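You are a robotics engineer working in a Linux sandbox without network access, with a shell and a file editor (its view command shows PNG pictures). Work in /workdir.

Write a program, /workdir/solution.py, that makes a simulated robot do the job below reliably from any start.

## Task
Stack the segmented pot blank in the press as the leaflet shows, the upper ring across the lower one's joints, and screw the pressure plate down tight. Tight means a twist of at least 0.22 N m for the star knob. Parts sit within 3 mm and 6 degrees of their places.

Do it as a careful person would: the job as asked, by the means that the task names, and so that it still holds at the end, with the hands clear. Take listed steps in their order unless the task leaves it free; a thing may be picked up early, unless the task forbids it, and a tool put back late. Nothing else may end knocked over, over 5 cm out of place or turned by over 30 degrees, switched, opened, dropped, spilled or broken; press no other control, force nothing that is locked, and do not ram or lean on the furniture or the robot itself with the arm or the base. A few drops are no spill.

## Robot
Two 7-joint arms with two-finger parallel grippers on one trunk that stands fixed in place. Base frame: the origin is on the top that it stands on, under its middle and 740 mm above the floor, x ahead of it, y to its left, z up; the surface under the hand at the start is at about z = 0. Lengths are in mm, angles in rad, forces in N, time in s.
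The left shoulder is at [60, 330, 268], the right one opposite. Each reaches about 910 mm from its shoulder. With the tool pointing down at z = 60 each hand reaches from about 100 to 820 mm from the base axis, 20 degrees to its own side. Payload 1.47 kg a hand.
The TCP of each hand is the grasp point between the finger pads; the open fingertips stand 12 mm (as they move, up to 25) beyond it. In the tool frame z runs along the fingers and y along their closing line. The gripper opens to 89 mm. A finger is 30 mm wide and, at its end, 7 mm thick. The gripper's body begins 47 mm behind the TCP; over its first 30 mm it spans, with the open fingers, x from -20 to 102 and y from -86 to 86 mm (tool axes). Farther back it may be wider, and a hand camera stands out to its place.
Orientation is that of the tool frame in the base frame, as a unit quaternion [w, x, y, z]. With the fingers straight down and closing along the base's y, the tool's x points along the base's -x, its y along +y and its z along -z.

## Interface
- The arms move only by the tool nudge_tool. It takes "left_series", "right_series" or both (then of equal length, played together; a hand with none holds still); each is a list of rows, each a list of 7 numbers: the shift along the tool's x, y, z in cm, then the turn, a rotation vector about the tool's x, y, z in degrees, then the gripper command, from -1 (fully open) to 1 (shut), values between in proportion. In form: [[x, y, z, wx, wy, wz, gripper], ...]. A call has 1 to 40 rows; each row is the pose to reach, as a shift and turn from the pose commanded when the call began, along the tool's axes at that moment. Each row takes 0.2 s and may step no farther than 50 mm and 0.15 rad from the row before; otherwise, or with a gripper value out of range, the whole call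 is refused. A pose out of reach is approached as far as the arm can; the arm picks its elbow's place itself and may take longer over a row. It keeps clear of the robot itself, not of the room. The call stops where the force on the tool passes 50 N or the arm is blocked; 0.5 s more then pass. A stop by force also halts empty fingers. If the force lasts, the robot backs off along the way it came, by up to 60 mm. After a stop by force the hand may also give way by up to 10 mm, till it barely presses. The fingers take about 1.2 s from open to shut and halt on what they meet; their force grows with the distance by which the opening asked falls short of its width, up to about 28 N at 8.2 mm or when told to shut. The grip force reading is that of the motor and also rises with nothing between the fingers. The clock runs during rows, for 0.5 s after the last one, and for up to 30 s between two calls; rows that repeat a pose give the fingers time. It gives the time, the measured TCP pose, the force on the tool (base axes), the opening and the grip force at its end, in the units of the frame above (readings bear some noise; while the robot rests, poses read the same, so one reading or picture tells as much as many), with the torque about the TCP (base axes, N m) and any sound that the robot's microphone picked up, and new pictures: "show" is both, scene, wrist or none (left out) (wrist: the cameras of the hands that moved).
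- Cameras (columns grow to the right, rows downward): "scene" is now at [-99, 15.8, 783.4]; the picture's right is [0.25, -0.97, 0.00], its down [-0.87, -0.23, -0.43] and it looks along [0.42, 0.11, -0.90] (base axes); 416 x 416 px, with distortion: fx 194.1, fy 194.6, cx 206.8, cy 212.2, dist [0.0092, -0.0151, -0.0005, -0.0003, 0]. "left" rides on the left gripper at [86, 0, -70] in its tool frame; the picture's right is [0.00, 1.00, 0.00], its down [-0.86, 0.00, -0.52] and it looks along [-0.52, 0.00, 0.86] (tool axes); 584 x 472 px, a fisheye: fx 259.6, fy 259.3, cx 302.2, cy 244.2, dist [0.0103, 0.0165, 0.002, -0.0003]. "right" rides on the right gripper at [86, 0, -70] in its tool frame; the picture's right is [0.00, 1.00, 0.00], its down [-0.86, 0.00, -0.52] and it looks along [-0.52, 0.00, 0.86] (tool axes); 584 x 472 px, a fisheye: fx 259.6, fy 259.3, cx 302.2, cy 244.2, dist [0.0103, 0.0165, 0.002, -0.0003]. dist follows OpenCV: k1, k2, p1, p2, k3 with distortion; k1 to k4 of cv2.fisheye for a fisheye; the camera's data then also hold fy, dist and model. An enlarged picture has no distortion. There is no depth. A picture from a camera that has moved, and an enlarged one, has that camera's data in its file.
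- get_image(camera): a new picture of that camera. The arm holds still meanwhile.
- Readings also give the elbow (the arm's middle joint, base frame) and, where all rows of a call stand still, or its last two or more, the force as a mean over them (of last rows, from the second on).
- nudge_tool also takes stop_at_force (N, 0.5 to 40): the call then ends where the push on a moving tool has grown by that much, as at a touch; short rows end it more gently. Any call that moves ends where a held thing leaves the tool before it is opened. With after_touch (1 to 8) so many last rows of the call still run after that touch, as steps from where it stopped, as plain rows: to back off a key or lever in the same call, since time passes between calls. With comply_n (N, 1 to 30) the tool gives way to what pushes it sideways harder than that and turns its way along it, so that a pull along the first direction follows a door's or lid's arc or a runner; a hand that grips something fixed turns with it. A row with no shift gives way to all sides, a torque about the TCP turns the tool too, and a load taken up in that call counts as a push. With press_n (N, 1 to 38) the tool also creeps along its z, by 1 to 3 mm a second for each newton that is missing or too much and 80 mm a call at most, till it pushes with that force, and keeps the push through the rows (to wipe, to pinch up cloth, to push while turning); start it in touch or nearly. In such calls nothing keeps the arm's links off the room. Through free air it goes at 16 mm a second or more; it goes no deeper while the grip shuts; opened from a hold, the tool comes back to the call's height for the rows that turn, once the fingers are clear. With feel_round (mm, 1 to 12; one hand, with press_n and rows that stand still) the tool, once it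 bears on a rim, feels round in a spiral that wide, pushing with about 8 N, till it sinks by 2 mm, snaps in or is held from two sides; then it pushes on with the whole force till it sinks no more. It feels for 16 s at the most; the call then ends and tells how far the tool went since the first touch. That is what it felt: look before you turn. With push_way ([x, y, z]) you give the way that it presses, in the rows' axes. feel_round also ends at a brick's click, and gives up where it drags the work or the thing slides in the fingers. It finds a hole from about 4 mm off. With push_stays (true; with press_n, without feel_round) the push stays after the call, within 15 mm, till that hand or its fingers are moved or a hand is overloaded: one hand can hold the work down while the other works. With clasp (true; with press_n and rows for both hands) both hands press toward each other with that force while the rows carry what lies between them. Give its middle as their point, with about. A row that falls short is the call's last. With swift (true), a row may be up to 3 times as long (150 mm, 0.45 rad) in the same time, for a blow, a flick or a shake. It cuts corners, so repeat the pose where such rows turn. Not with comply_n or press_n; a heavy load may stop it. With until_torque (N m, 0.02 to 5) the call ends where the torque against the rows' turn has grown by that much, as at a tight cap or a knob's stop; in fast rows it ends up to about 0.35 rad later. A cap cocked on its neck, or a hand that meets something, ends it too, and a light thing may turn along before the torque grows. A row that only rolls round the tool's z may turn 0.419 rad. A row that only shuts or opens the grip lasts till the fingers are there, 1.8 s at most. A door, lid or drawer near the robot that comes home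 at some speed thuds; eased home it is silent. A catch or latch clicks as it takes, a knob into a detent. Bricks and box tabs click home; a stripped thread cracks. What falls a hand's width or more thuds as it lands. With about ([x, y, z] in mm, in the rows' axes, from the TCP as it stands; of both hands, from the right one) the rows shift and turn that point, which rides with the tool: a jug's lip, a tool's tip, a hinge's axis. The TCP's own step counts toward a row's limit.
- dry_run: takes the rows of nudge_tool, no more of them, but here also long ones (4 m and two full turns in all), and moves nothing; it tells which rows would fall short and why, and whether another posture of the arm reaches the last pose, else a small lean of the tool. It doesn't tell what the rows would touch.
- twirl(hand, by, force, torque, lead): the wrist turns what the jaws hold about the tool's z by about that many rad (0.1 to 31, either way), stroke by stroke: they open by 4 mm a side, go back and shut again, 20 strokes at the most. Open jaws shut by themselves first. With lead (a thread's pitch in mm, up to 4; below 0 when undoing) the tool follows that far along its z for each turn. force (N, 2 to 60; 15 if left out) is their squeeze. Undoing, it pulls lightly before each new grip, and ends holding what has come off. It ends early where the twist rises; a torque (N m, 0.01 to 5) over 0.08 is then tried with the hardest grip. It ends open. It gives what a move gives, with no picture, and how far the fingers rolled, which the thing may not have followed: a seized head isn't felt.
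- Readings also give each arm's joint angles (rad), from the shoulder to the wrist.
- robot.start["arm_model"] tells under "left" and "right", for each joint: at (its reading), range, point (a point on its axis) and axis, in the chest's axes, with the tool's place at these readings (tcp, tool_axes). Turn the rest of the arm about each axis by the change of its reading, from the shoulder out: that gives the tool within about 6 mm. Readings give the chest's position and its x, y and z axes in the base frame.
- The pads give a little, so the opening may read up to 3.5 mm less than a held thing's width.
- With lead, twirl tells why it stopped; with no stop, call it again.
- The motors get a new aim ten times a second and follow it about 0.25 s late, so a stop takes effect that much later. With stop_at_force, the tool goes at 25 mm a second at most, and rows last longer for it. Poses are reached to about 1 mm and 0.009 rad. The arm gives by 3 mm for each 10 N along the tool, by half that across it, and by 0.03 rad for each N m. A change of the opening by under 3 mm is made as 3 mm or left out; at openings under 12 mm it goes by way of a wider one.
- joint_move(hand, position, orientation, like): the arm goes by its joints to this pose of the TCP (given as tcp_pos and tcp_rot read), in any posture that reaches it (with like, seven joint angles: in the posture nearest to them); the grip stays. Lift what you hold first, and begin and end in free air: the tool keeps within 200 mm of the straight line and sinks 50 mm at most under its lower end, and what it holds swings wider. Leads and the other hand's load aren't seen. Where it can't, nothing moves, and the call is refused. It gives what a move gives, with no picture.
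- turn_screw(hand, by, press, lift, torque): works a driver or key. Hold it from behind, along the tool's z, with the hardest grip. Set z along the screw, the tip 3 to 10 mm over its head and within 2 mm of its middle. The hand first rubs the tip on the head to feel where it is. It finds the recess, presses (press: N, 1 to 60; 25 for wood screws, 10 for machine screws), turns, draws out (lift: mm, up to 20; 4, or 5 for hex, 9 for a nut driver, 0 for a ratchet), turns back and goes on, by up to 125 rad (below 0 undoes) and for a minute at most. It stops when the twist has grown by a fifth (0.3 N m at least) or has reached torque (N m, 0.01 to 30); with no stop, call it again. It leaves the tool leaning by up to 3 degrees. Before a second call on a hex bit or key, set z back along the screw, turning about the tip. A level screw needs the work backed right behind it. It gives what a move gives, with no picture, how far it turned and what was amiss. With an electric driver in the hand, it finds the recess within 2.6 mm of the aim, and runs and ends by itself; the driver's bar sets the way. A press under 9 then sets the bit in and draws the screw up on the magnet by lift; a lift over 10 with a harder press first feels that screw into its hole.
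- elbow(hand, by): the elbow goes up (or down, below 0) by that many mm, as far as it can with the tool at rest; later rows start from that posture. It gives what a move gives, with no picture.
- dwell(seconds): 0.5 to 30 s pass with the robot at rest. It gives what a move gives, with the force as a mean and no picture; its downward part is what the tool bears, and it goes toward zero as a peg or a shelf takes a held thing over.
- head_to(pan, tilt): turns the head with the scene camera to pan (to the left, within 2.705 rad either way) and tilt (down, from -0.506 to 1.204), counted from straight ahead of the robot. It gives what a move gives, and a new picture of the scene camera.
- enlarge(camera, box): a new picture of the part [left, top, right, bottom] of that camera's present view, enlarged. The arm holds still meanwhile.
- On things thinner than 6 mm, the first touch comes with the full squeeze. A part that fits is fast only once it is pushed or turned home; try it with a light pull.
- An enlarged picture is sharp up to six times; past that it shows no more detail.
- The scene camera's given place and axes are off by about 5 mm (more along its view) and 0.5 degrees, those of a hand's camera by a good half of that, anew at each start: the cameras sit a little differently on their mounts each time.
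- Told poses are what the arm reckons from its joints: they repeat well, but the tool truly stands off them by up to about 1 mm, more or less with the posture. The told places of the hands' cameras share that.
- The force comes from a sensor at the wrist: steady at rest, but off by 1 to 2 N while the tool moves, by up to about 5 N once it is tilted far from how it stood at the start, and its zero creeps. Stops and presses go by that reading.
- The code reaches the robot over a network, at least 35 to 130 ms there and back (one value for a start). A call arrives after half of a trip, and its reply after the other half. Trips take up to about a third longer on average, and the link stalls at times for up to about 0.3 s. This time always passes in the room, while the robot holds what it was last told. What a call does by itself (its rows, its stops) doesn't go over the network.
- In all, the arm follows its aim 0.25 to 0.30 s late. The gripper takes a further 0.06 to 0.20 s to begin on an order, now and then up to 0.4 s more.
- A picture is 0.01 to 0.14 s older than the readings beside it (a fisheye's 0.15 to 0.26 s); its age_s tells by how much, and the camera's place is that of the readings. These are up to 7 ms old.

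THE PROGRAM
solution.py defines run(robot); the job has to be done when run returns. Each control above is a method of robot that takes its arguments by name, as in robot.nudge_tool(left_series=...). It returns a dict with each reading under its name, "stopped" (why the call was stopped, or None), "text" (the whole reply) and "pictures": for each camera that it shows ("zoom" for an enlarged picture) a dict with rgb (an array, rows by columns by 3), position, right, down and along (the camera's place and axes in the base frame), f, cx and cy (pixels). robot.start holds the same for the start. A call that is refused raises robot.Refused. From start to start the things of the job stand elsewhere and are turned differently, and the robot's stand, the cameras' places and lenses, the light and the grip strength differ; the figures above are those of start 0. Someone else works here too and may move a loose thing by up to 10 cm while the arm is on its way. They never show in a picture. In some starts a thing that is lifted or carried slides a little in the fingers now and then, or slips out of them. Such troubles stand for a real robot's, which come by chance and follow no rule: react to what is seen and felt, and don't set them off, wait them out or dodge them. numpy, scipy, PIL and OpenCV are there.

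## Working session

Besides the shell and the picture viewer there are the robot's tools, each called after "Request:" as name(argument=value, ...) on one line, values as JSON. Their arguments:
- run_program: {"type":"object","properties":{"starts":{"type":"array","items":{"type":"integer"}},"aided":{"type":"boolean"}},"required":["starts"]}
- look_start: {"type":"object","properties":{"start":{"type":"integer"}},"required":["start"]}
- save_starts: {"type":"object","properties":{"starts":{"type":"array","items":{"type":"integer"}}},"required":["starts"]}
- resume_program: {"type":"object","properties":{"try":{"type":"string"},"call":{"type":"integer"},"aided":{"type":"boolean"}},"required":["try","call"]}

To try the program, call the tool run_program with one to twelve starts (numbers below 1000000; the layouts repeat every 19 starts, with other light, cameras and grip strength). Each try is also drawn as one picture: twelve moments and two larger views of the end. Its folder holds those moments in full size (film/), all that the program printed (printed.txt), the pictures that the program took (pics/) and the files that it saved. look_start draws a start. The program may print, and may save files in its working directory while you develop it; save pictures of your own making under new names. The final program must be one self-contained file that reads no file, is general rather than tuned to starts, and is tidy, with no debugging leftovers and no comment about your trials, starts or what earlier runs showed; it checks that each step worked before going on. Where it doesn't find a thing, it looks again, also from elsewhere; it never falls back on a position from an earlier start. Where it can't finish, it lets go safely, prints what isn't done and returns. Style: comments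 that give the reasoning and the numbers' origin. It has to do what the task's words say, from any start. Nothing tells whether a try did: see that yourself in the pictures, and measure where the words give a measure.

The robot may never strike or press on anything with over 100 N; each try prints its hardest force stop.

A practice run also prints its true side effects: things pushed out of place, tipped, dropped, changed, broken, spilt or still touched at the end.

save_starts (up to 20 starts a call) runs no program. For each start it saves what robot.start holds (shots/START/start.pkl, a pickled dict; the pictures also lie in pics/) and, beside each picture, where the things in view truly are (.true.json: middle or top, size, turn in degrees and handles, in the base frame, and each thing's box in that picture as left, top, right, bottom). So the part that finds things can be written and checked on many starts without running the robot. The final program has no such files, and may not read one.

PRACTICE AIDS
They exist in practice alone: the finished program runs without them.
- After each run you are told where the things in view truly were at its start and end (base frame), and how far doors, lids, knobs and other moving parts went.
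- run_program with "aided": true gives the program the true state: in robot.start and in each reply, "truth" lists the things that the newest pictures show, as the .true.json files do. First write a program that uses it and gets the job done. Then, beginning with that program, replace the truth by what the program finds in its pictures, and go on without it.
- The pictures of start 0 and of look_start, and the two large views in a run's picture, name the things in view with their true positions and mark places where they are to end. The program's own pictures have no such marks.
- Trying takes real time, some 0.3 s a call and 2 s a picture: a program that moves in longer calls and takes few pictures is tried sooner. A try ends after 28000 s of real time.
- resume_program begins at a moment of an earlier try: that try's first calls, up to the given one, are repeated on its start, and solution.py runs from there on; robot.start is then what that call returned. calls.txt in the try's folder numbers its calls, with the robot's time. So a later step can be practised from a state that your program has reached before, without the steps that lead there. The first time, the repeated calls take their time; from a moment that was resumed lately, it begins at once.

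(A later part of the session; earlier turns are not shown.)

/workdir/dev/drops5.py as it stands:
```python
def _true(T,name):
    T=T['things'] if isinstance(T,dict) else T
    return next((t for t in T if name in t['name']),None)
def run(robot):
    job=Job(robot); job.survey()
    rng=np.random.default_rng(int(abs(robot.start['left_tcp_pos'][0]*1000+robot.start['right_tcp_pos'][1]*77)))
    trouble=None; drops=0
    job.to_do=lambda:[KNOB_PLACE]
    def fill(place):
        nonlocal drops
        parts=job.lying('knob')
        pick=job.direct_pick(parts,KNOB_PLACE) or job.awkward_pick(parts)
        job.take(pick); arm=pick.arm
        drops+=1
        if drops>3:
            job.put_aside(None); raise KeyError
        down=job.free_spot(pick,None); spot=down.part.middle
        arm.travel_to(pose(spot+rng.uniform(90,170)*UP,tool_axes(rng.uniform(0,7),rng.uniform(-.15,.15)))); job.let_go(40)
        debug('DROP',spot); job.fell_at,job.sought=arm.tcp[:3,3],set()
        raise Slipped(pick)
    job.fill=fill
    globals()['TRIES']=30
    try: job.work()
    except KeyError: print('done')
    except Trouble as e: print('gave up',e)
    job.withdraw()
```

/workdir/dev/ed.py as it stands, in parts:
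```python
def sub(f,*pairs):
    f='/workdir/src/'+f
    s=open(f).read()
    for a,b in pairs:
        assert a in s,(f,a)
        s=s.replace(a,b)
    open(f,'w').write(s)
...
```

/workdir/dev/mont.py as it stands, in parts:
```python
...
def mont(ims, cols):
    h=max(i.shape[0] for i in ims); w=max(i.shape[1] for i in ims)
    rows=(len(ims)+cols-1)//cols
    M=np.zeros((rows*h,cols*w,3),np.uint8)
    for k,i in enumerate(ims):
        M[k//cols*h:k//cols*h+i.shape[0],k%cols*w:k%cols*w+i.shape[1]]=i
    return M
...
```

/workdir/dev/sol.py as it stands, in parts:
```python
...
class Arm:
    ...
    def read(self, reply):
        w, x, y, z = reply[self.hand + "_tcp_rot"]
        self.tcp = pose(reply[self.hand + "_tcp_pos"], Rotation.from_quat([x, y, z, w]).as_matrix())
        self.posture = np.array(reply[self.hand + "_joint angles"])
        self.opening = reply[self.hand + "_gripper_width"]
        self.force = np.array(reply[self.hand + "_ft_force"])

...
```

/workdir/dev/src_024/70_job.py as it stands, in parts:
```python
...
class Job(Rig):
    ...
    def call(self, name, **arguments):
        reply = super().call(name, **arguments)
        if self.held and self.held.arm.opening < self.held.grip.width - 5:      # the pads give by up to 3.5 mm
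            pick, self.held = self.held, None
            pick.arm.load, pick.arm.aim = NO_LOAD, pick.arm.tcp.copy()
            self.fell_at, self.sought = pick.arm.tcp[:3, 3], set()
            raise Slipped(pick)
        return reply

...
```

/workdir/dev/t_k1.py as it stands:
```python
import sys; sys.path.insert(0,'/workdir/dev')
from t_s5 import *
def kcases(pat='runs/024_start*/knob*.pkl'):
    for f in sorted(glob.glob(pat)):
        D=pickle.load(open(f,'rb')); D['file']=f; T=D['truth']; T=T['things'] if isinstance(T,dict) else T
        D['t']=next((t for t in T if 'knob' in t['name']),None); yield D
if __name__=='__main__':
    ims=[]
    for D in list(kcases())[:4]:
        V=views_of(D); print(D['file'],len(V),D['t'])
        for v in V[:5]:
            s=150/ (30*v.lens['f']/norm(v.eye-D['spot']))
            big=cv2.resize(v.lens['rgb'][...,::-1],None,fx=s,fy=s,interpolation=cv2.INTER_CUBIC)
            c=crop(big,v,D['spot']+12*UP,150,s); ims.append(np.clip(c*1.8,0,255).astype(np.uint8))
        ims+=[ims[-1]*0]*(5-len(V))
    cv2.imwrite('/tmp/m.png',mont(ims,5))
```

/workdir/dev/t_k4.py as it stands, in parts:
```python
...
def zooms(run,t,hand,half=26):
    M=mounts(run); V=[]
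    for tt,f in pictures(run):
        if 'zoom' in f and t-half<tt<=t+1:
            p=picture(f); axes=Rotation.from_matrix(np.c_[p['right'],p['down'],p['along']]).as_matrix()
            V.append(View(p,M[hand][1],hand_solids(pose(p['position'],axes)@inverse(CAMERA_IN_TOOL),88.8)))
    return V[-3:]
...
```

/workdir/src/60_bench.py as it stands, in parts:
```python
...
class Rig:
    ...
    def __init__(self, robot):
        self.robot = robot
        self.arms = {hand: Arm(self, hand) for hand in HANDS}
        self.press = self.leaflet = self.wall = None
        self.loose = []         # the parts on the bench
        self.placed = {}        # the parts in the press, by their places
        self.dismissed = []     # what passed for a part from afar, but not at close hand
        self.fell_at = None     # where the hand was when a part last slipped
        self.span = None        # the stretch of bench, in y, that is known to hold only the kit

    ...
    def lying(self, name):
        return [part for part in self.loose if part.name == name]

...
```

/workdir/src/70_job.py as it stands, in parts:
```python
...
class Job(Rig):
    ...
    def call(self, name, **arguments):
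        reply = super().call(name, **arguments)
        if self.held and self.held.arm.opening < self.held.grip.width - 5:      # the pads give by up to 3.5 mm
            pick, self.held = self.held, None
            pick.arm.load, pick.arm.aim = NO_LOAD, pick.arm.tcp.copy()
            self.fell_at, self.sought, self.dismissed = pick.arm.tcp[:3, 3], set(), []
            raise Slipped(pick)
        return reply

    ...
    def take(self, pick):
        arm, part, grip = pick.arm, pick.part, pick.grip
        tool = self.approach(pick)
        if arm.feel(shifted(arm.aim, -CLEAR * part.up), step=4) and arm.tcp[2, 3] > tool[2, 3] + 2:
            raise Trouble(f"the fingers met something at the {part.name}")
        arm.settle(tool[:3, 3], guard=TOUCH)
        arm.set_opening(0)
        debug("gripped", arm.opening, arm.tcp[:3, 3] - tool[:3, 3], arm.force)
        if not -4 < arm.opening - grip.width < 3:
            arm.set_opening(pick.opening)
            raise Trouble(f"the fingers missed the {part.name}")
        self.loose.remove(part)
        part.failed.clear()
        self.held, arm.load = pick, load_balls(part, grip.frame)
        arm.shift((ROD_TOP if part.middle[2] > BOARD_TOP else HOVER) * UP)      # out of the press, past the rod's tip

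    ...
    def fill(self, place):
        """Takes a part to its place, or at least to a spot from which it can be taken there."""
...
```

```bash
cd /workdir && python - <<'E'
import sys; sys.path.insert(0,'dev')
from ed import *
sub('70_job.py',("self.fell_at, self.sought, self.dismissed = pick.arm.tcp[:3, 3], set(), []","self.fell_at, self.sought = pick.arm.tcp[:3, 3], set()"),
("        part.failed.clear()\n        self.held,","        part.failed.clear()\n        self.dismissed.clear()\n        self.held,"))
sub('60_bench.py',("# what passed for a part from afar, but not at close hand","# what passed for a part from afar but not at close hand, since the last pick"))
s=open('dev/drops5.py').read()
s=s.replace("        parts=job.lying('knob')\n","        parts=job.lying('knob')\n        if not parts: return Job.fill(job,place)\n").replace("drops>3","drops>4").replace("']=30","']=36")
open('dev/drops5.py','w').write(s)
E
dev/build.sh dev/debug.py dev/drops5.py
```

```text
(no output)
```

Request:
run_program(starts=[5,12,2,9,15,18])

```text
start 5: the program crashed; ended at 741 s after 348 calls; force stops 0; side effects: none; picture: runs/026_start5/film.png
truly, at the start (base frame, mm): walnut segment middle [200.0, 358.0, 11.0], turned 149.0 degrees; walnut segment middle [129.0, -160.0, 11.0], turned 132.0 degrees; maple segment middle [273.0, 533.0, 11.0], turned -142.0 degrees; maple segment middle [193.0, -75.0, 11.0], turned 164.0 degrees; padauk segment middle [293.0, -38.0, 11.0], turned -71.0 degrees; padauk segment middle [444.0, 386.0, 11.0], turned -139.0 degrees; walnut segment middle [395.0, -88.0, 11.0], turned 82.0 degrees; walnut segment middle [458.0, 19.0, 11.0], turned -42.0 degrees; maple segment middle [437.0, 630.0, 11.0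], turned 92.0 degrees; maple segment middle [200.0, 198.0, 11.0], turned 81.0 degrees; padauk segment middle [426.0, 498.0, 11.0], turned -167.0 degrees; padauk segment middle [280.0, 465.0, 11.0], turned 177.0 degrees; pressure plate middle [382.0, -220.0, 16.0], turned 94.0 degrees; star knob middle [341.0, 384.0, 12.0], turned 81.0 degrees; leaflet middle [624.0, 190.0, 133.0], turned -90.0 degrees
truly, at the end (base frame, mm): walnut segment middle [200.0, 358.0, 11.0], turned 149.0 degrees; walnut segment middle [129.0, -160.0, 11.0], turned 132.0 degrees; maple segment middle [273.0, 533.0, 11.0], turned -142.0 degrees; maple segment middle [193.0, -75.0, 11.0], turned 164.0 degrees; padauk segment middle [293.0, -38.0, 11.0], turned -71.0 degrees; padauk segment middle [444.0, 386.0, 11.0], turned -139.0 degrees; walnut segment middle [395.0, -88.0, 11.0], turned 82.0 degrees; walnut segment middle [458.0, 19.0, 11.0], turned -42.0 degrees; maple segment middle [437.0, 630.0, 11.0], turned 92.0 degrees; maple segment middle [200.0, 198.0, 11.0], turned 81.0 degrees; padauk segment middle [426.0, 498.0, 11.0], turned -167.0 degrees; padauk segment middle [280.0, 465.0, 11.0], turned 177.0 degrees; pressure plate middle [382.0, -220.0, 16.0], turned 94.0 degrees; star knob middle [107.0, -36.0, 12.0], turned -29.0 degrees; leaflet middle [624.0, 190.0, 133.0], turned -90.0 degrees; drilled spike block middle [410.0, 900.0, 14.0], turned -90.0 degrees
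At the star knob: the knob slipped out of the fingers.
At the star knob: what lies there is no knob, or does not lie level.
At the star knob: the knob slipped out of the fingers.
At the star knob: what lies there is no knob, or does not lie level.
At the star knob: the knob cannot be got at.
At the star knob: the knob cannot be got at.
Traceback (most recent call last):
  File "solution.py", line 2045, in run
    try: job.work()
         ~~~~~~~~^^
  File "solution.py", line 1948, in work
    self.next_step(place)
    ~~~~~~~~~~~~~~^^^^^^^
  File "solution.py", line 1934, in next_step
    self.fill(place)
    ~~~~~~~~~^^^^^^^
  File "solution.py", line 2035, in fill
    job.take(pick); arm=pick.arm
    ~~~~~~~~^^^^^^
  File "solution.py", line 1630, in take
    arm, part, grip = pick.arm, pick.part, pick.grip
                      ^^^^^^^^
AttributeError: 'NoneType' object has no attribute 'arm'

start 12: the program ran to its end; ended at 293 s after 180 calls; force stops 0; side effects: none; picture: runs/026_start12/film.png
truly, at the start (base frame, mm): walnut segment middle [163.0, 263.0, 11.0], turned 10.0 degrees; walnut segment middle [434.0, -184.0, 11.0], turned -54.0 degrees; maple segment middle [214.0, 126.0, 11.0], turned -88.0 degrees; maple segment middle [276.0, -340.0, 11.0], turned -70.0 degrees; padauk segment middle [300.0, -239.0, 11.0], turned -7.0 degrees; padauk segment middle [421.0, 157.0, 11.0], turned 130.0 degrees; walnut segment middle [268.0, -147.0, 11.0], turned 119.0 degrees; walnut segment middle [190.0, -266.0, 11.0], turned 55.0 degrees; maple segment middle [311.0, 142.0, 11.0], turned 59.0 degrees; maple segment middle [135.0, 2.0, 11.0], turned -122.0 degrees; padauk segment middle [79.0, 114.0, 11.0], turned 33.0 degrees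; padauk segment middle [293.0, 417.0, 11.0], turned -172.0 degrees; pressure plate middle [456.0, -439.0, 16.0], turned -109.0 degrees; star knob middle [372.0, 270.0, 12.0], turned 74.0 degrees; leaflet middle [621.0, -79.0, 133.0], turned -92.0 degrees
truly, at the end (base frame, mm): walnut segment middle [163.0, 263.0, 11.0], turned 10.0 degrees; walnut segment middle [434.0, -184.0, 11.0], turned -54.0 degrees; maple segment middle [214.0, 126.0, 11.0], turned -88.0 degrees; maple segment middle [276.0, -340.0, 11.0], turned -70.0 degrees; padauk segment middle [300.0, -239.0, 11.0], turned -7.0 degrees; padauk segment middle [421.0, 157.0, 11.0], turned 130.0 degrees; walnut segment middle [268.0, -147.0, 11.0], turned 119.0 degrees; walnut segment middle [190.0, -266.0, 11.0], turned 55.0 degrees; maple segment middle [311.0, 142.0, 11.0], turned 59.0 degrees; maple segment middle [135.0, 2.0, 11.0], turned -122.0 degrees; padauk segment middle [79.0, 114.0, 11.0], turned 33.0 degrees; padauk segment middle [293.0, 417.0, 11.0], turned -172.0 degrees; pressure plate middle [456.0, -439.0, 16.0], turned -109.0 degrees; star knob middle [479.0, 239.0, 12.0], turned 176.0 degrees; drilled spike block middle [410.0, 700.0, 14.0], turned -90.0 degrees
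At the star knob: the knob slipped out of the fingers.
At the star knob: the knob slipped out of the fingers.
At the star knob: what lies there is no knob, or does not lie level.
At the star knob: the right arm cannot reach a pose.
At the star knob: the right arm cannot reach a pose.
done

start 2: the program crashed; ended at 225 s after 124 calls; force stops 0; side effects: none; picture: runs/026_start2/film.png
truly, at the start (base frame, mm): walnut segment middle [304.0, -84.0, 11.0], turned 117.0 degrees; walnut segment middle [563.0, -582.0, 11.0], turned -36.0 degrees; maple segment middle [213.0, -268.0, 11.0], turned 130.0 degrees; maple segment middle [115.0, -567.0, 11.0], turned -121.0 degrees; padauk segment middle [205.0, -731.0, 11.0], turned 95.0 degrees; padauk segment middle [202.0, 39.0, 11.0], turned 18.0 degrees; walnut segment middle [360.0, -604.0, 11.0], turned -68.0 degrees; walnut segment middle [195.0, -439.0, 11.0], turned 143.0 degrees; maple segment middle [64.0, -127.0, 11.0], turned -56.0 degrees; maple segment middle [477.0, -547.0, 11.0], turned 99.0 degrees; padauk segment middle [442.0, 80.0, 11.0], turned -8.0 degrees; padauk segment middle [194.0, -171.0, 11.0], turned -160.0 degrees; pressure plate middle [340.0, -725.0, 16.0], turned 90.0 degrees; star knob middle [361.0, 155.0, 12.0], turned 108.0 degrees; leaflet middle [578.0, -265.0, 133.0], turned -95.0 degrees; steel spike middle [410.0, 340.0, 52.0], turned 90.0 degrees
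truly, at the end (base frame, mm): walnut segment middle [300.0, -87.0, 11.0], turned 115.0 degrees; walnut segment middle [563.0, -582.0, 11.0], turned -36.0 degrees; maple segment middle [213.0, -268.0, 11.0], turned 130.0 degrees; maple segment middle [115.0, -567.0, 11.0], turned -121.0 degrees; padauk segment middle [205.0, -731.0, 11.0], turned 95.0 degrees; padauk segment middle [202.0, 39.0, 11.0], turned 18.0 degrees; walnut segment middle [360.0, -604.0, 11.0], turned -68.0 degrees; walnut segment middle [195.0, -439.0, 11.0], turned 143.0 degrees; maple segment middle [64.0, -127.0, 11.0], turned -56.0 degrees; maple segment middle [477.0, -547.0, 11.0], turned 99.0 degrees; padauk segment middle [442.0, 80.0, 11.0], turned -8.0 degrees; padauk segment middle [194.0, -171.0, 11.0], turned -160.0 degrees; pressure plate middle [340.0, -725.0, 16.0], turned 90.0 degrees; star knob middle [333.0, -76.0, 12.0], turned -108.0 degrees; leaflet middle [578.0, -265.0, 133.0], turned -95.0 degrees; steel spike middle [410.0, 340.0, 52.0], turned 90.0 degrees
At the star knob: the knob slipped out of the fingers.
At the star knob: what lies there is no knob, or does not lie level.
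At the star knob: the knob slipped out of the fingers.
Traceback (most recent call last):
  File "solution.py", line 2045, in run
    try: job.work()
         ~~~~~~~~^^
  File "solution.py", line 1948, in work
    self.next_step(place)
    ~~~~~~~~~~~~~~^^^^^^^
  File "solution.py", line 1934, in next_step
    self.fill(place)
    ~~~~~~~~~^^^^^^^
  File "solution.py", line 2035, in fill
    job.take(pick); arm=pick.arm
    ~~~~~~~~^^^^^^
  File "solution.py", line 1630, in take
    arm, part, grip = pick.arm, pick.part, pick.grip
                      ^^^^^^^^
AttributeError: 'NoneType' object has no attribute 'arm'

start 9: the program ran to its end; ended at 489 s after 292 calls; force stops 0; side effects: none; picture: runs/026_start9/film.png
truly, at the start (base frame, mm): walnut segment middle [477.0, 344.0, 11.0], turned 102.0 degrees; walnut segment middle [252.0, -25.0, 11.0], turned -5.0 degrees; maple segment middle [185.0, 304.0, 11.0], turned 126.0 degrees; maple segment middle [468.0, -214.0, 11.0], turned 62.0 degrees; padauk segment middle [305.0, 321.0, 11.0], turned 49.0 degrees; padauk segment middle [224.0, 406.0, 11.0], turned -15.0 degrees; walnut segment middle [140.0, 207.0, 11.0], turned 140.0 degrees; walnut segment middle [548.0, 2.0, 11.0], turned -175.0 degrees; maple segment middle [313.0, 474.0, 11.0], turned -20.0 degrees; maple segment middle [137.0, 40.0, 11.0], turned 92.0 degrees; padauk segment middle [303.0, 661.0, 11.0], turned 106.0 degrees; padauk segment middle [392.0, 390.0, 11.0], turned 89.0 degrees; pressure plate middle [266.0, -287.0, 16.0], turned 176.0 degrees; star knob middle [129.0, 575.0, 12.0], turned -93.0 degrees; leaflet middle [614.0, 277.0, 133.0], turned -88.0 degrees
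truly, at the end (base frame, mm): walnut segment middle [477.0, 344.0, 11.0], turned 102.0 degrees; walnut segment middle [252.0, -25.0, 11.0], turned -5.0 degrees; maple segment middle [185.0, 304.0, 11.0], turned 126.0 degrees; maple segment middle [468.0, -214.0, 11.0], turned 62.0 degrees; padauk segment middle [305.0, 321.0, 11.0], turned 49.0 degrees; padauk segment middle [224.0, 406.0, 11.0], turned -15.0 degrees; walnut segment middle [140.0, 207.0, 11.0], turned 140.0 degrees; walnut segment middle [548.0, 2.0, 11.0], turned -175.0 degrees; maple segment middle [313.0, 474.0, 11.0], turned -20.0 degrees; maple segment middle [137.0, 40.0, 11.0], turned 92.0 degrees; padauk segment middle [392.0, 390.0, 11.0], turned 89.0 degrees; pressure plate middle [266.0, -287.0, 16.0], turned 176.0 degrees; star knob middle [360.0, 2.0, 12.0], turned -58.0 degrees
At the star knob: the knob slipped out of the fingers.
At the star knob: what lies there is no knob, or does not lie level.
At the star knob: the knob slipped out of the fingers.
At the star knob: the knob slipped out of the fingers.
At the star knob: what lies there is no knob, or does not lie level.
At the star knob: the knob slipped out of the fingers.
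At the star knob: what lies there is no knob, or does not lie level.
done

start 15: the program crashed; ended at 249 s after 142 calls; force stops 0; side effects: none; picture: runs/026_start15/film.png
truly, at the start (base frame, mm): walnut segment middle [412.0, 389.0, 11.0], turned -94.0 degrees; walnut segment middle [247.0, -81.0, 11.0], turned -106.0 degrees; maple segment middle [126.0, 170.0, 11.0], turned -142.0 degrees; maple segment middle [159.0, -274.0, 11.0], turned 13.0 degrees; padauk segment middle [560.0, -184.0, 11.0], turned -78.0 degrees; padauk segment middle [352.0, 234.0, 11.0], turned 55.0 degrees; walnut segment middle [427.0, -89.0, 11.0], turned -150.0 degrees; walnut segment middle [175.0, -9.0, 11.0], turned 132.0 degrees; maple segment middle [204.0, 257.0, 11.0], turned 113.0 degrees; maple segment middle [323.0, -88.0, 11.0], turned -46.0 degrees; padauk segment middle [191.0, 539.0, 11.0], turned 109.0 degrees; padauk segment middle [426.0, 292.0, 11.0], turned 73.0 degrees; pressure plate middle [407.0, -397.0, 16.0], turned 162.0 degrees; star knob middle [313.0, 420.0, 12.0], turned -165.0 degrees; leaflet middle [592.0, 156.0, 133.0], turned -91.0 degrees
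truly, at the end (base frame, mm): walnut segment middle [412.0, 389.0, 11.0], turned -94.0 degrees; walnut segment middle [247.0, -81.0, 11.0], turned -106.0 degrees; maple segment middle [126.0, 170.0, 11.0], turned -142.0 degrees; maple segment middle [159.0, -274.0, 11.0], turned 13.0 degrees; padauk segment middle [572.0, -182.0, 11.0], turned -107.0 degrees; padauk segment middle [352.0, 234.0, 11.0], turned 55.0 degrees; walnut segment middle [427.0, -89.0, 11.0], turned -150.0 degrees; walnut segment middle [175.0, -9.0, 11.0], turned 132.0 degrees; maple segment middle [204.0, 257.0, 11.0], turned 113.0 degrees; maple segment middle [323.0, -88.0, 11.0], turned -46.0 degrees; padauk segment middle [191.0, 539.0, 11.0], turned 109.0 degrees; padauk segment middle [426.0, 292.0, 11.0], turned 73.0 degrees; pressure plate middle [407.0, -397.0, 16.0], turned 162.0 degrees; star knob middle [551.0, -64.0, 14.0], turned 45.0 degrees; cork guard middle [275.0, 735.0, 12.0], turned 90.0 degrees; cork guard middle [275.0, 790.0, 12.0], turned 90.0 degrees
At the star knob: the knob slipped out of the fingers.
At the star knob: what lies there is no knob, or does not lie level.
At the star knob: the knob slipped out of the fingers.
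At the star knob: the knob slipped out of the fingers.
Traceback (most recent call last):
  File "solution.py", line 2045, in run
    try: job.work()
         ~~~~~~~~^^
  File "solution.py", line 1948, in work
    self.next_step(place)
    ~~~~~~~~~~~~~~^^^^^^^
  File "solution.py", line 1934, in next_step
    self.fill(place)
    ~~~~~~~~~^^^^^^^
  File "solution.py", line 2035, in fill
    job.take(pick); arm=pick.arm
    ~~~~~~~~^^^^^^
  File "solution.py", line 1630, in take
    arm, part, grip = pick.arm, pick.part, pick.grip
                      ^^^^^^^^
AttributeError: 'NoneType' object has no attribute 'arm'

start 18: the program crashed; ended at 468 s after 267 calls; force stops 0; side effects: none; picture: runs/026_start18/film.png
truly, at the start (base frame, mm): walnut segment middle [426.0, 363.0, 11.0], turned 49.0 degrees; walnut segment middle [312.0, -98.0, 11.0], turned -163.0 degrees; maple segment middle [356.0, 530.0, 11.0], turned -120.0 degrees; maple segment middle [108.0, -130.0, 11.0], turned 91.0 degrees; padauk segment middle [336.0, 4.0, 11.0], turned -132.0 degrees; padauk segment middle [256.0, 618.0, 11.0], turned -51.0 degrees; walnut segment middle [89.0, 119.0, 11.0], turned -51.0 degrees; walnut segment middle [473.0, -46.0, 11.0], turned 147.0 degrees; maple segment middle [190.0, 514.0, 11.0], turned 125.0 degrees; maple segment middle [570.0, -31.0, 11.0], turned 70.0 degrees; padauk segment middle [486.0, 562.0, 11.0], turned 12.0 degrees; padauk segment middle [176.0, 252.0, 11.0], turned -104.0 degrees; pressure plate middle [392.0, -274.0, 16.0], turned 152.0 degrees; star knob middle [342.0, 424.0, 12.0], turned 102.0 degrees; leaflet middle [602.0, 239.0, 133.0], turned -91.0 degrees
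truly, at the end (base frame, mm): walnut segment middle [420.0, 404.0, 11.0], turned 47.0 degrees; walnut segment middle [312.0, -98.0, 11.0], turned -163.0 degrees; maple segment middle [356.0, 530.0, 11.0], turned -120.0 degrees; maple segment middle [108.0, -130.0, 11.0], turned 91.0 degrees; padauk segment middle [336.0, 4.0, 11.0], turned -132.0 degrees; padauk segment middle [256.0, 618.0, 11.0], turned -51.0 degrees; walnut segment middle [73.0, 124.0, 11.0], turned -54.0 degrees; walnut segment middle [473.0, -46.0, 11.0], turned 147.0 degrees; maple segment middle [190.0, 514.0, 11.0], turned 125.0 degrees; maple segment middle [570.0, -31.0, 11.0], turned 70.0 degrees; padauk segment middle [486.0, 562.0, 11.0], turned 12.0 degrees; padauk segment middle [176.0, 252.0, 11.0], turned -104.0 degrees; pressure plate middle [392.0, -274.0, 16.0], turned 152.0 degrees; star knob middle [126.0, 150.0, 12.0], turned 7.0 degrees; steel spike middle [410.0, 840.0, 52.0], turned 90.0 degrees; steel spike middle [410.0, 880.0, 52.0], turned 90.0 degrees
At the star knob: the knob slipped out of the fingers.
At the star knob: what lies there is no knob, or does not lie level.
At the star knob: the knob slipped out of the fingers.
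At the star knob: the knob slipped out of the fingers.
At the star knob: what lies there is no knob, or does not lie level.
At the star knob: the knob slipped out of the fingers.
At the star knob: what lies there is no knob, or does not lie level.
At the star knob: the knob slipped out of the fingers.
At the star knob: what lies there is no knob, or does not lie level.
Traceback (most recent call last):
  File "solution.py", line 2045, in run
    try: job.work()
         ~~~~~~~~^^
  File "solution.py", line 1948, in work
    self.next_step(place)
    ~~~~~~~~~~~~~~^^^^^^^
  File "solution.py", line 1934, in next_step
    self.fill(place)
    ~~~~~~~~~^^^^^^^
  File "solution.py", line 2035, in fill
    job.take(pick); arm=pick.arm
    ~~~~~~~~^^^^^^
  File "solution.py", line 1630, in take
    arm, part, grip = pick.arm, pick.part, pick.grip
                      ^^^^^^^^
AttributeError: 'NoneType' object has no attribute 'arm'
```

```bash
cd /workdir && for s in 5 12 2 9 15 18; do echo "== $s"; grep -v "parked\|calibrated\|FILL\|stray?\|STOP nudge\|REFUSED\| press (\| wall " runs/026_start$s/debug.txt | cut -c1-150 | sed 's/PRINT At the star knob//' | grep -v "slipped out\|what lies"; done
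```

```text
== 5
74 pick knob left <0.00 0.00 0.00 8.00> 61.00 0.00 (340.9 385.1 0.0 | -0.0 0.0 22.6) 2.78
81 gripped 43.70 [0.3 0.1 0.3] [-0.6 0.1 0.6]
86 DROP [360.0 429.8 12.0]
97 pick knob left <4.19 0.00 0.00 8.00> 61.00 1.86 (302.6 410.3 -0.0 | -0.0 -0.0 33.4) 1.62
108 stray knob [302.6 410.3 12.0] (301.5 409.7 24.3 | -56.3 169.9 0.6)
129 pick knob left <3.11 0.28 0.00 8.00> 50.00 1.71 (301.3 410.7 24.3 | -56.1 169.9 0.6) 1.85
136 gripped 43.70 [0.1 -0.4 0.1] [-0.6 0.5 0.9]
151 passed 44.10 (-0.1 1.2 -0.7 | -0.1 0.2 0.1) [1.6 -2.9 0.0] [-0.8 3.1 5.6]
171 put aside (150.0 39.8 -0.0 | -0.0 -0.0 -173.9) [0.2 -0.2 2.9]
194 pick knob right <1.05 0.00 0.00 8.00> 61.00 0.00 (150.8 40.4 0.0 | 0.0 -0.0 8.8) 2.82
200 gripped 43.70 [-0.1 0.2 -0.1] [0.0 -0.4 0.4]
204 DROP [150.0 39.8 12.0]
211 pick knob right <5.24 0.00 0.00 8.00> 61.00 0.00 (111.7 -36.7 -0.0 | 0.0 -0.0 29.9) 1.62
223 stray knob [111.7 -36.7 12.0] None
364 stray knob [350.2 190.1 0.0] None
390 stray knob [149.9 39.8 155.8] (2.2 4.0 6.1 | -12.1 -6.3 148.7)
390 : the knob cannot be got at.
528 stray knob [350.2 190.1 0.0] None
552 stray knob [149.9 39.8 155.8] (14.8 10.8 14.4 | 53.1 -22.3 -106.0)
552 : the knob cannot be got at.
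688 stray knob [350.2 190.1 0.0] None
713 stray knob [149.9 39.8 155.8] (-3.3 1.4 0.0 | 0.0 0.0 153.5)
== 12
74 pick knob left <4.19 0.00 0.00 8.00> 61.00 0.00 (372.5 269.4 -0.0 | -0.0 -0.0 12.7) 2.66
80 gripped 43.90 [-0.2 0.2 0.1] [0.1 -0.1 0.5]
84 DROP [360.0 299.2 12.0]
92 pick knob left <3.14 0.00 0.00 8.00> 61.00 0.00 (367.7 302.2 -0.0 | 0.0 -0.0 37.2) 2.64
98 gripped 43.60 [-0.4 -0.3 -0.1] [0.1 0.0 0.5]
102 DROP [360.0 299.2 12.0]
114 pick knob left <2.09 0.00 0.00 8.00> 61.00 0.11 (353.3 224.9 -0.0 | -0.0 -0.0 0.0) 1.71
130 stray knob [353.3 224.9 12.0] (354.9 222.0 23.5 | 87.1 156.4 -1.1)
150 pick knob left <-3.04 0.00 0.00 8.00> 61.00 0.51 (355.1 222.1 23.5 | 86.6 156.7 -1.1) 1.86
159 gripped 44.60 [0.4 -0.7 -0.1] [0.1 0.3 0.7]
173 passed 43.90 (0.1 0.5 0.3 | -0.2 -0.0 0.1) [-0.5 0.0 -0.1] [-0.6 0.9 1.4]
190 put aside (480.0 239.2 -0.0 | 0.0 0.0 -0.7) [0.1 0.4 1.6]
214 pick knob right <0.00 0.00 0.00 8.00> 61.00 0.00 (479.8 239.0 0.0 | -0.0 0.0 56.5) 2.73
220 gripped 43.60 [-0.2 0.0 -0.2] [-0.1 -0.2 0.3]
221 : the right arm cannot reach a pose.
230 put aside (480.0 239.2 -0.0 | 0.0 0.0 56.5) [0.2 -0.0 -0.1]
239 pick knob right <0.00 0.00 0.00 8.00> 61.00 0.00 (480.2 239.1 0.0 | -0.0 0.0 56.4) 2.77
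244 gripped 43.60 [-0.1 0.1 -0.2] [-0.3 -0.3 0.4]
246 : the right arm cannot reach a pose.
255 put aside (480.0 239.2 -0.0 | 0.0 0.0 56.5) [0.0 -0.3 -0.0]
263 pick knob right <0.00 0.00 0.00 8.00> 61.00 0.00 (480.2 239.2 0.0 | -0.0 0.0 56.6) 2.73
270 gripped 43.60 [-0.0 -0.2 -0.2] [-0.2 -0.1 0.4]
278 put aside (480.0 239.2 -0.0 | 0.0 0.0 56.5) [0.2 -0.2 -0.4]
283 PRINT done
== 2
82 pick knob right <1.05 0.00 0.00 8.00> 61.00 0.50 (360.0 155.2 -0.0 | 0.0 0.0 45.6) 2.99
92 gripped 43.90 [0.4 -0.6 -0.0] [-0.1 -0.4 0.2]
97 DROP [360.0 157.7 12.0]
109 pick knob right <5.24 0.00 0.00 8.00> 61.00 0.00 (319.2 102.5 -0.0 | -0.0 -0.0 20.7) 1.84
120 stray knob [319.2 102.5 12.0] (318.9 101.4 23.5 | 166.9 -64.9 -3.3)
138 pick knob right <4.46 0.00 0.00 8.00> 61.00 0.03 (319.6 101.0 23.4 | 166.8 -65.1 -3.3) 2.11
147 gripped 45.20 [0.4 0.2 0.3] [-0.2 -0.3 0.3]
161 passed 45.20 (0.1 0.9 -0.5 | -0.0 -0.1 0.3) [0.2 -0.7 1.5] [-0.1 -1.4 -2.6]
179 put aside (390.0 -22.3 -0.0 | -0.0 -0.0 -180.0) [0.2 -0.1 1.3]
211 pick knob right <2.09 0.00 0.00 8.00> 61.00 0.50 (389.3 -23.1 -0.0 | 0.0 0.0 58.6) 3.08
217 gripped 43.60 [0.1 0.1 -0.0] [0.0 -0.3 0.2]
222 DROP [390.0 -22.3 12.0]
== 9
77 pick knob left <5.24 0.00 0.00 8.00> 61.00 1.50 (129.6 574.8 0.0 | 0.0 0.0 26.4) 2.82
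84 gripped 43.60 [-0.1 -0.1 -0.3] [0.2 0.3 -0.1]
91 DROP [150.0 633.0 12.0]
101 pick knob left <0.00 0.00 0.00 8.00> 61.00 2.26 (103.4 576.1 -0.0 | -0.0 0.0 33.4) 1.69
112 stray knob [103.4 576.1 12.0] (99.7 573.8 23.8 | 134.3 -119.2 -0.8)
134 pick knob left <2.74 0.28 0.00 8.00> 50.00 1.68 (99.7 573.7 23.8 | 133.8 -119.7 -0.8) 2.10
140 gripped 44.90 [0.0 0.1 -0.2] [0.6 -0.5 -0.2]
156 passed 44.90 (0.3 -0.2 -0.6 | 0.1 -0.1 0.0) [0.2 -0.5 0.3] [0.3 -0.6 -0.6]
175 put aside (360.0 3.0 -0.0 | 0.0 0.0 179.6) [0.2 0.0 2.0]
198 pick knob right <0.00 0.00 0.00 8.00> 61.00 0.00 (360.2 3.1 0.0 | -0.0 -0.0 0.4) 2.62
209 gripped 43.60 [0.4 -0.5 0.2] [-0.4 -0.2 0.2]
213 DROP [360.0 3.0 12.0]
219 pick knob right <1.05 0.00 0.00 8.00> 61.00 0.50 (228.9 21.0 0.0 | -0.0 -0.0 9.2) 2.37
226 gripped 43.60 [-0.2 -0.2 -0.1] [-0.3 0.0 0.4]
230 DROP [360.0 3.0 12.0]
238 pick knob right <5.24 0.00 0.00 8.00> 61.00 0.10 (454.2 37.2 -0.0 | -0.0 -0.0 26.3) 1.78
249 stray knob [454.2 37.2 12.0] (454.4 37.1 23.6 | 168.2 -63.9 2.3)
271 pick knob right <-0.33 0.00 0.00 8.00> 61.00 0.02 (454.2 37.3 23.6 | 168.3 -63.8 2.3) 1.92
283 gripped 44.90 [0.2 0.1 0.3] [-0.2 0.2 0.3]
301 passed 44.90 (-0.2 0.3 0.1 | -0.0 0.1 -0.0) [0.1 -0.5 0.4] [0.4 -0.6 -0.8]
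321 put aside (360.0 3.0 -0.0 | 0.0 0.0 179.8) [-0.2 0.1 0.2]
342 pick knob left <0.00 0.00 0.00 8.00> 61.00 0.00 (360.1 3.6 0.0 | -0.0 0.0 57.4) 2.77
350 gripped 43.60 [-0.3 0.1 -0.3] [0.7 -0.2 -0.2]
356 DROP [360.0 3.0 12.0]
363 pick knob left <4.19 0.00 0.00 8.00> 61.00 0.00 (407.4 -52.2 0.0 | -0.0 -0.0 25.6) 1.69
375 stray knob [407.4 -52.2 12.0] (406.7 -51.8 23.6 | -44.3 174.0 -1.7)
394 pick knob left <2.48 0.00 0.00 8.00> 61.00 0.00 (407.0 -51.7 23.6 | -47.4 173.2 -1.8) 1.91
401 gripped 44.50 [-0.3 0.0 0.1] [0.4 -0.2 -0.2]
418 passed 44.90 (-0.1 0.4 -0.7 | -0.2 -0.0 -0.1) [0.0 -1.1 0.5] [0.2 -0.5 -0.1]
437 put aside (360.0 2.5 -0.0 | -0.0 -0.0 -179.5) [0.1 0.1 2.6]
460 pick knob right <0.00 0.00 0.00 8.00> 61.00 0.00 (359.5 3.5 -0.0 | 0.0 0.0 59.9) 2.57
468 gripped 43.90 [-0.0 -0.3 -0.1] [0.0 0.0 0.3]
476 put aside (360.0 2.5 -0.0 | 0.0 0.0 0.0) [-0.1 -0.1 -0.2]
481 PRINT done
== 15
82 pick knob left <4.19 0.00 0.00 8.00> 61.00 1.12 (312.6 420.1 0.0 | -0.0 0.0 15.7) 2.96
92 gripped 43.50 [-0.6 -0.1 -0.2] [-0.1 0.6 0.0]
96 DROP [300.0 523.2 12.0]
106 pick knob left <0.00 0.00 0.00 8.00> 61.00 0.00 (275.4 593.1 -0.0 | 0.0 0.0 12.9) 1.79
118 stray knob [275.4 593.1 12.0] (275.2 592.3 23.5 | 164.0 -69.0 0.9)
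136 pick knob left <4.03 0.00 0.00 8.00> 61.00 0.02 (275.3 592.1 23.5 | 163.9 -69.4 0.9) 2.15
146 gripped 44.70 [-0.1 -0.5 -0.2] [-0.2 0.6 0.4]
166 passed 44.70 (-0.2 0.3 -0.3 | -0.2 0.2 0.2) [-1.5 -3.1 -2.2] [-3.5 2.5 0.7]
183 put aside (450.0 -196.8 -0.0 | 0.0 0.0 -0.3) [0.1 0.1 0.9]
208 pick knob right <1.05 0.00 0.00 8.00> 61.00 0.00 (450.2 -195.7 0.0 | -0.0 0.0 2.7) 2.72
215 gripped 43.50 [0.0 -0.2 0.9] [0.1 0.0 0.6]
221 DROP [450.0 -196.8 12.0]
232 pick knob right <1.05 0.00 0.00 8.00> 61.00 0.00 (463.5 -310.9 -0.0 | 0.0 -0.0 25.5) 2.58
242 gripped 43.50 [0.1 0.4 0.8] [0.1 -0.2 0.7]
246 DROP [450.0 -256.8 12.0]
== 18
78 pick knob left <4.19 0.00 0.00 8.00> 61.00 0.00 (342.3 424.1 -0.0 | -0.0 -0.0 42.6) 2.59
86 gripped 43.50 [0.1 0.2 -0.0] [-0.1 0.1 0.3]
94 DROP [330.0 404.2 12.0]
110 pick knob left <4.19 0.00 0.00 8.00> 61.00 0.21 (414.2 318.1 -0.0 | -0.0 -0.0 23.9) 1.44
121 stray knob [414.2 318.1 12.0] (416.2 297.7 21.5 | -53.7 -81.3 -75.2)
147 pick walnut left <3.14 0.00 0 8.00> 41.00 0.00 (425.9 363.6 -0.0 | -0.0 0.0 47.5) 2.36
153 gripped 24.00 [0.2 0.4 -0.5] [0.2 0.1 0.3]
161 put aside (420.0 404.2 -0.0 | 0.0 0.0 47.5) [0.2 0.4 -0.2]
172 pick knob left <0.26 0.50 0.00 8.00> 61.00 0.95 (415.9 297.6 22.0 | -52.4 -82.7 -76.7) 1.59
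179 gripped 45.30 [0.2 0.2 0.2] [1.5 1.3 1.8]
190 put aside (330.0 374.2 0.0 | -0.0 -0.0 -120.7) [0.2 -0.0 1.0]
215 pick knob left <3.14 0.00 0.00 8.00> 61.00 0.65 (330.3 374.2 -0.0 | 0.0 -0.0 2.6) 2.70
223 gripped 43.50 [-0.0 0.4 0.4] [0.0 0.4 0.5]
228 DROP [330.0 434.2 12.0]
236 pick knob left <4.19 0.00 0.00 8.00> 61.00 0.00 (331.6 433.3 0.0 | 0.0 -0.0 29.6) 2.58
244 gripped 43.50 [0.3 -0.1 -0.0] [0.0 0.1 0.7]
249 STOP joint_move stopped (left hand): the held thing left the tool 0 <[330.0 433.8 111.9] [0.0 -0.1 0.1]>
259 pick knob left <2.09 0.00 0.00 8.00> 61.00 3.41 (260.7 433.8 -0.0 | -0.0 -0.0 4.1) 1.68
274 stray knob [260.7 433.8 12.0] (262.2 430.1 23.9 | -157.2 87.6 0.4)
296 pick knob left <8.04 0.28 0.00 8.00> 50.00 1.70 (261.8 430.1 23.9 | -159.3 83.7 0.4) 1.95
306 gripped 44.70 [0.3 0.3 0.3] [-0.6 0.4 0.5]
322 passed 44.70 (-0.2 0.8 -0.0 | -0.1 0.1 0.2) [0.4 -1.3 -5.0] [2.0 1.9 2.1]
341 put aside (210.0 14.2 -0.0 | 0.0 0.0 179.7) [0.0 -0.2 0.4]
363 pick knob right <1.05 0.00 0.00 8.00> 61.00 0.00 (210.8 14.4 -0.0 | 0.0 -0.0 57.2) 2.87
369 gripped 43.50 [-0.3 -0.7 -0.3] [-0.1 -0.3 0.3]
375 DROP [210.0 14.2 12.0]
382 pick knob right <1.05 0.00 0.00 8.00> 61.00 0.00 (228.1 47.4 0.0 | 0.0 0.0 3.6) 1.69
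395 stray knob [228.1 47.4 12.0] (227.9 47.6 23.7 | -95.6 152.2 -1.1)
417 pick knob right <2.87 0.00 0.00 8.00> 61.00 0.01 (228.1 47.1 23.7 | -95.8 152.1 -1.1) 1.92
424 gripped 45.30 [0.2 0.0 0.4] [-0.1 -0.3 0.4]
429 STOP joint_move stopped (right hand): the held thing left the tool 0 <[239.6 7.3 167.7] [0.1 -0.1 -3.4]>
454 pick knob right <1.05 0.00 0.00 8.00> 61.00 0.50 (128.2 153.4 -0.0 | -0.0 0.0 5.6) 1.66
468 stray knob [128.2 153.4 12.0] None
```

```bash
cd /workdir && grep "^22[0-9]" runs/026_start5/debug.txt | cut -c1-120 | head -8; grep "^468" runs/026_start18/debug.txt | cut -c1-120 | head -5; python - <<'E'
import sys; sys.path.insert(0,'/workdir/dev')
from t_k4 import *
V=zooms('runs/026_start5',223,'right',12)+zooms('runs/026_start18',468,'right',14)
cv2.imwrite('/tmp/m.png',mont([cv2.resize(v.lens['rgb'][...,::-1],(440,400)) for v in V],3))
E
```

```text
223     stray? 1.00 0.64 1.21 (-9.5 12.3 30.1 | 8.1 0.4 -6.4) 28.58
223     stray? 1.00 0.60 1.12 (-0.3 2.8 59.4 | 169.1 -56.6 -9.8) 34.88
223     stray? 1.00 0.79 1.31 (-14.5 -19.3 39.8 | -4.4 -68.2 -134.4) 29.27
223     stray? 0.99 0.72 1.17 (10.0 14.9 63.2 | -133.1 -39.8 22.5) 32.11
223     stray? 1.00 0.84 1.34 (-1.1 -0.4 56.1 | 94.5 -75.9 33.5) 26.53
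223     stray? 1.00 0.72 1.25 (2.1 28.1 52.8 | 109.5 -54.2 35.7) 23.34
223     stray? 1.00 0.68 1.24 (-12.3 -12.1 34.1 | -33.4 16.6 65.6) 27.76
223     stray? 1.00 0.83 1.29 (-18.2 -12.6 52.2 | -73.7 28.8 33.3) 32.59
468     stray? 0.81 0.95 1.34 (28.3 2.2 30.5 | -0.8 -18.5 8.0) 27.08
468     stray? 0.82 1.03 1.41 (19.6 -0.0 53.1 | 70.4 129.3 45.7) 21.93
468     stray? 0.78 0.97 1.33 (28.1 5.3 30.0 | 8.6 -18.5 -46.0) 26.28
468     stray? 0.76 0.88 1.21 (21.3 2.0 54.6 | 175.3 5.9 26.4) 26.82
468     stray? 0.82 1.31 1.67 (32.7 12.4 37.8 | 1.5 -47.9 34.8) 29.53
```

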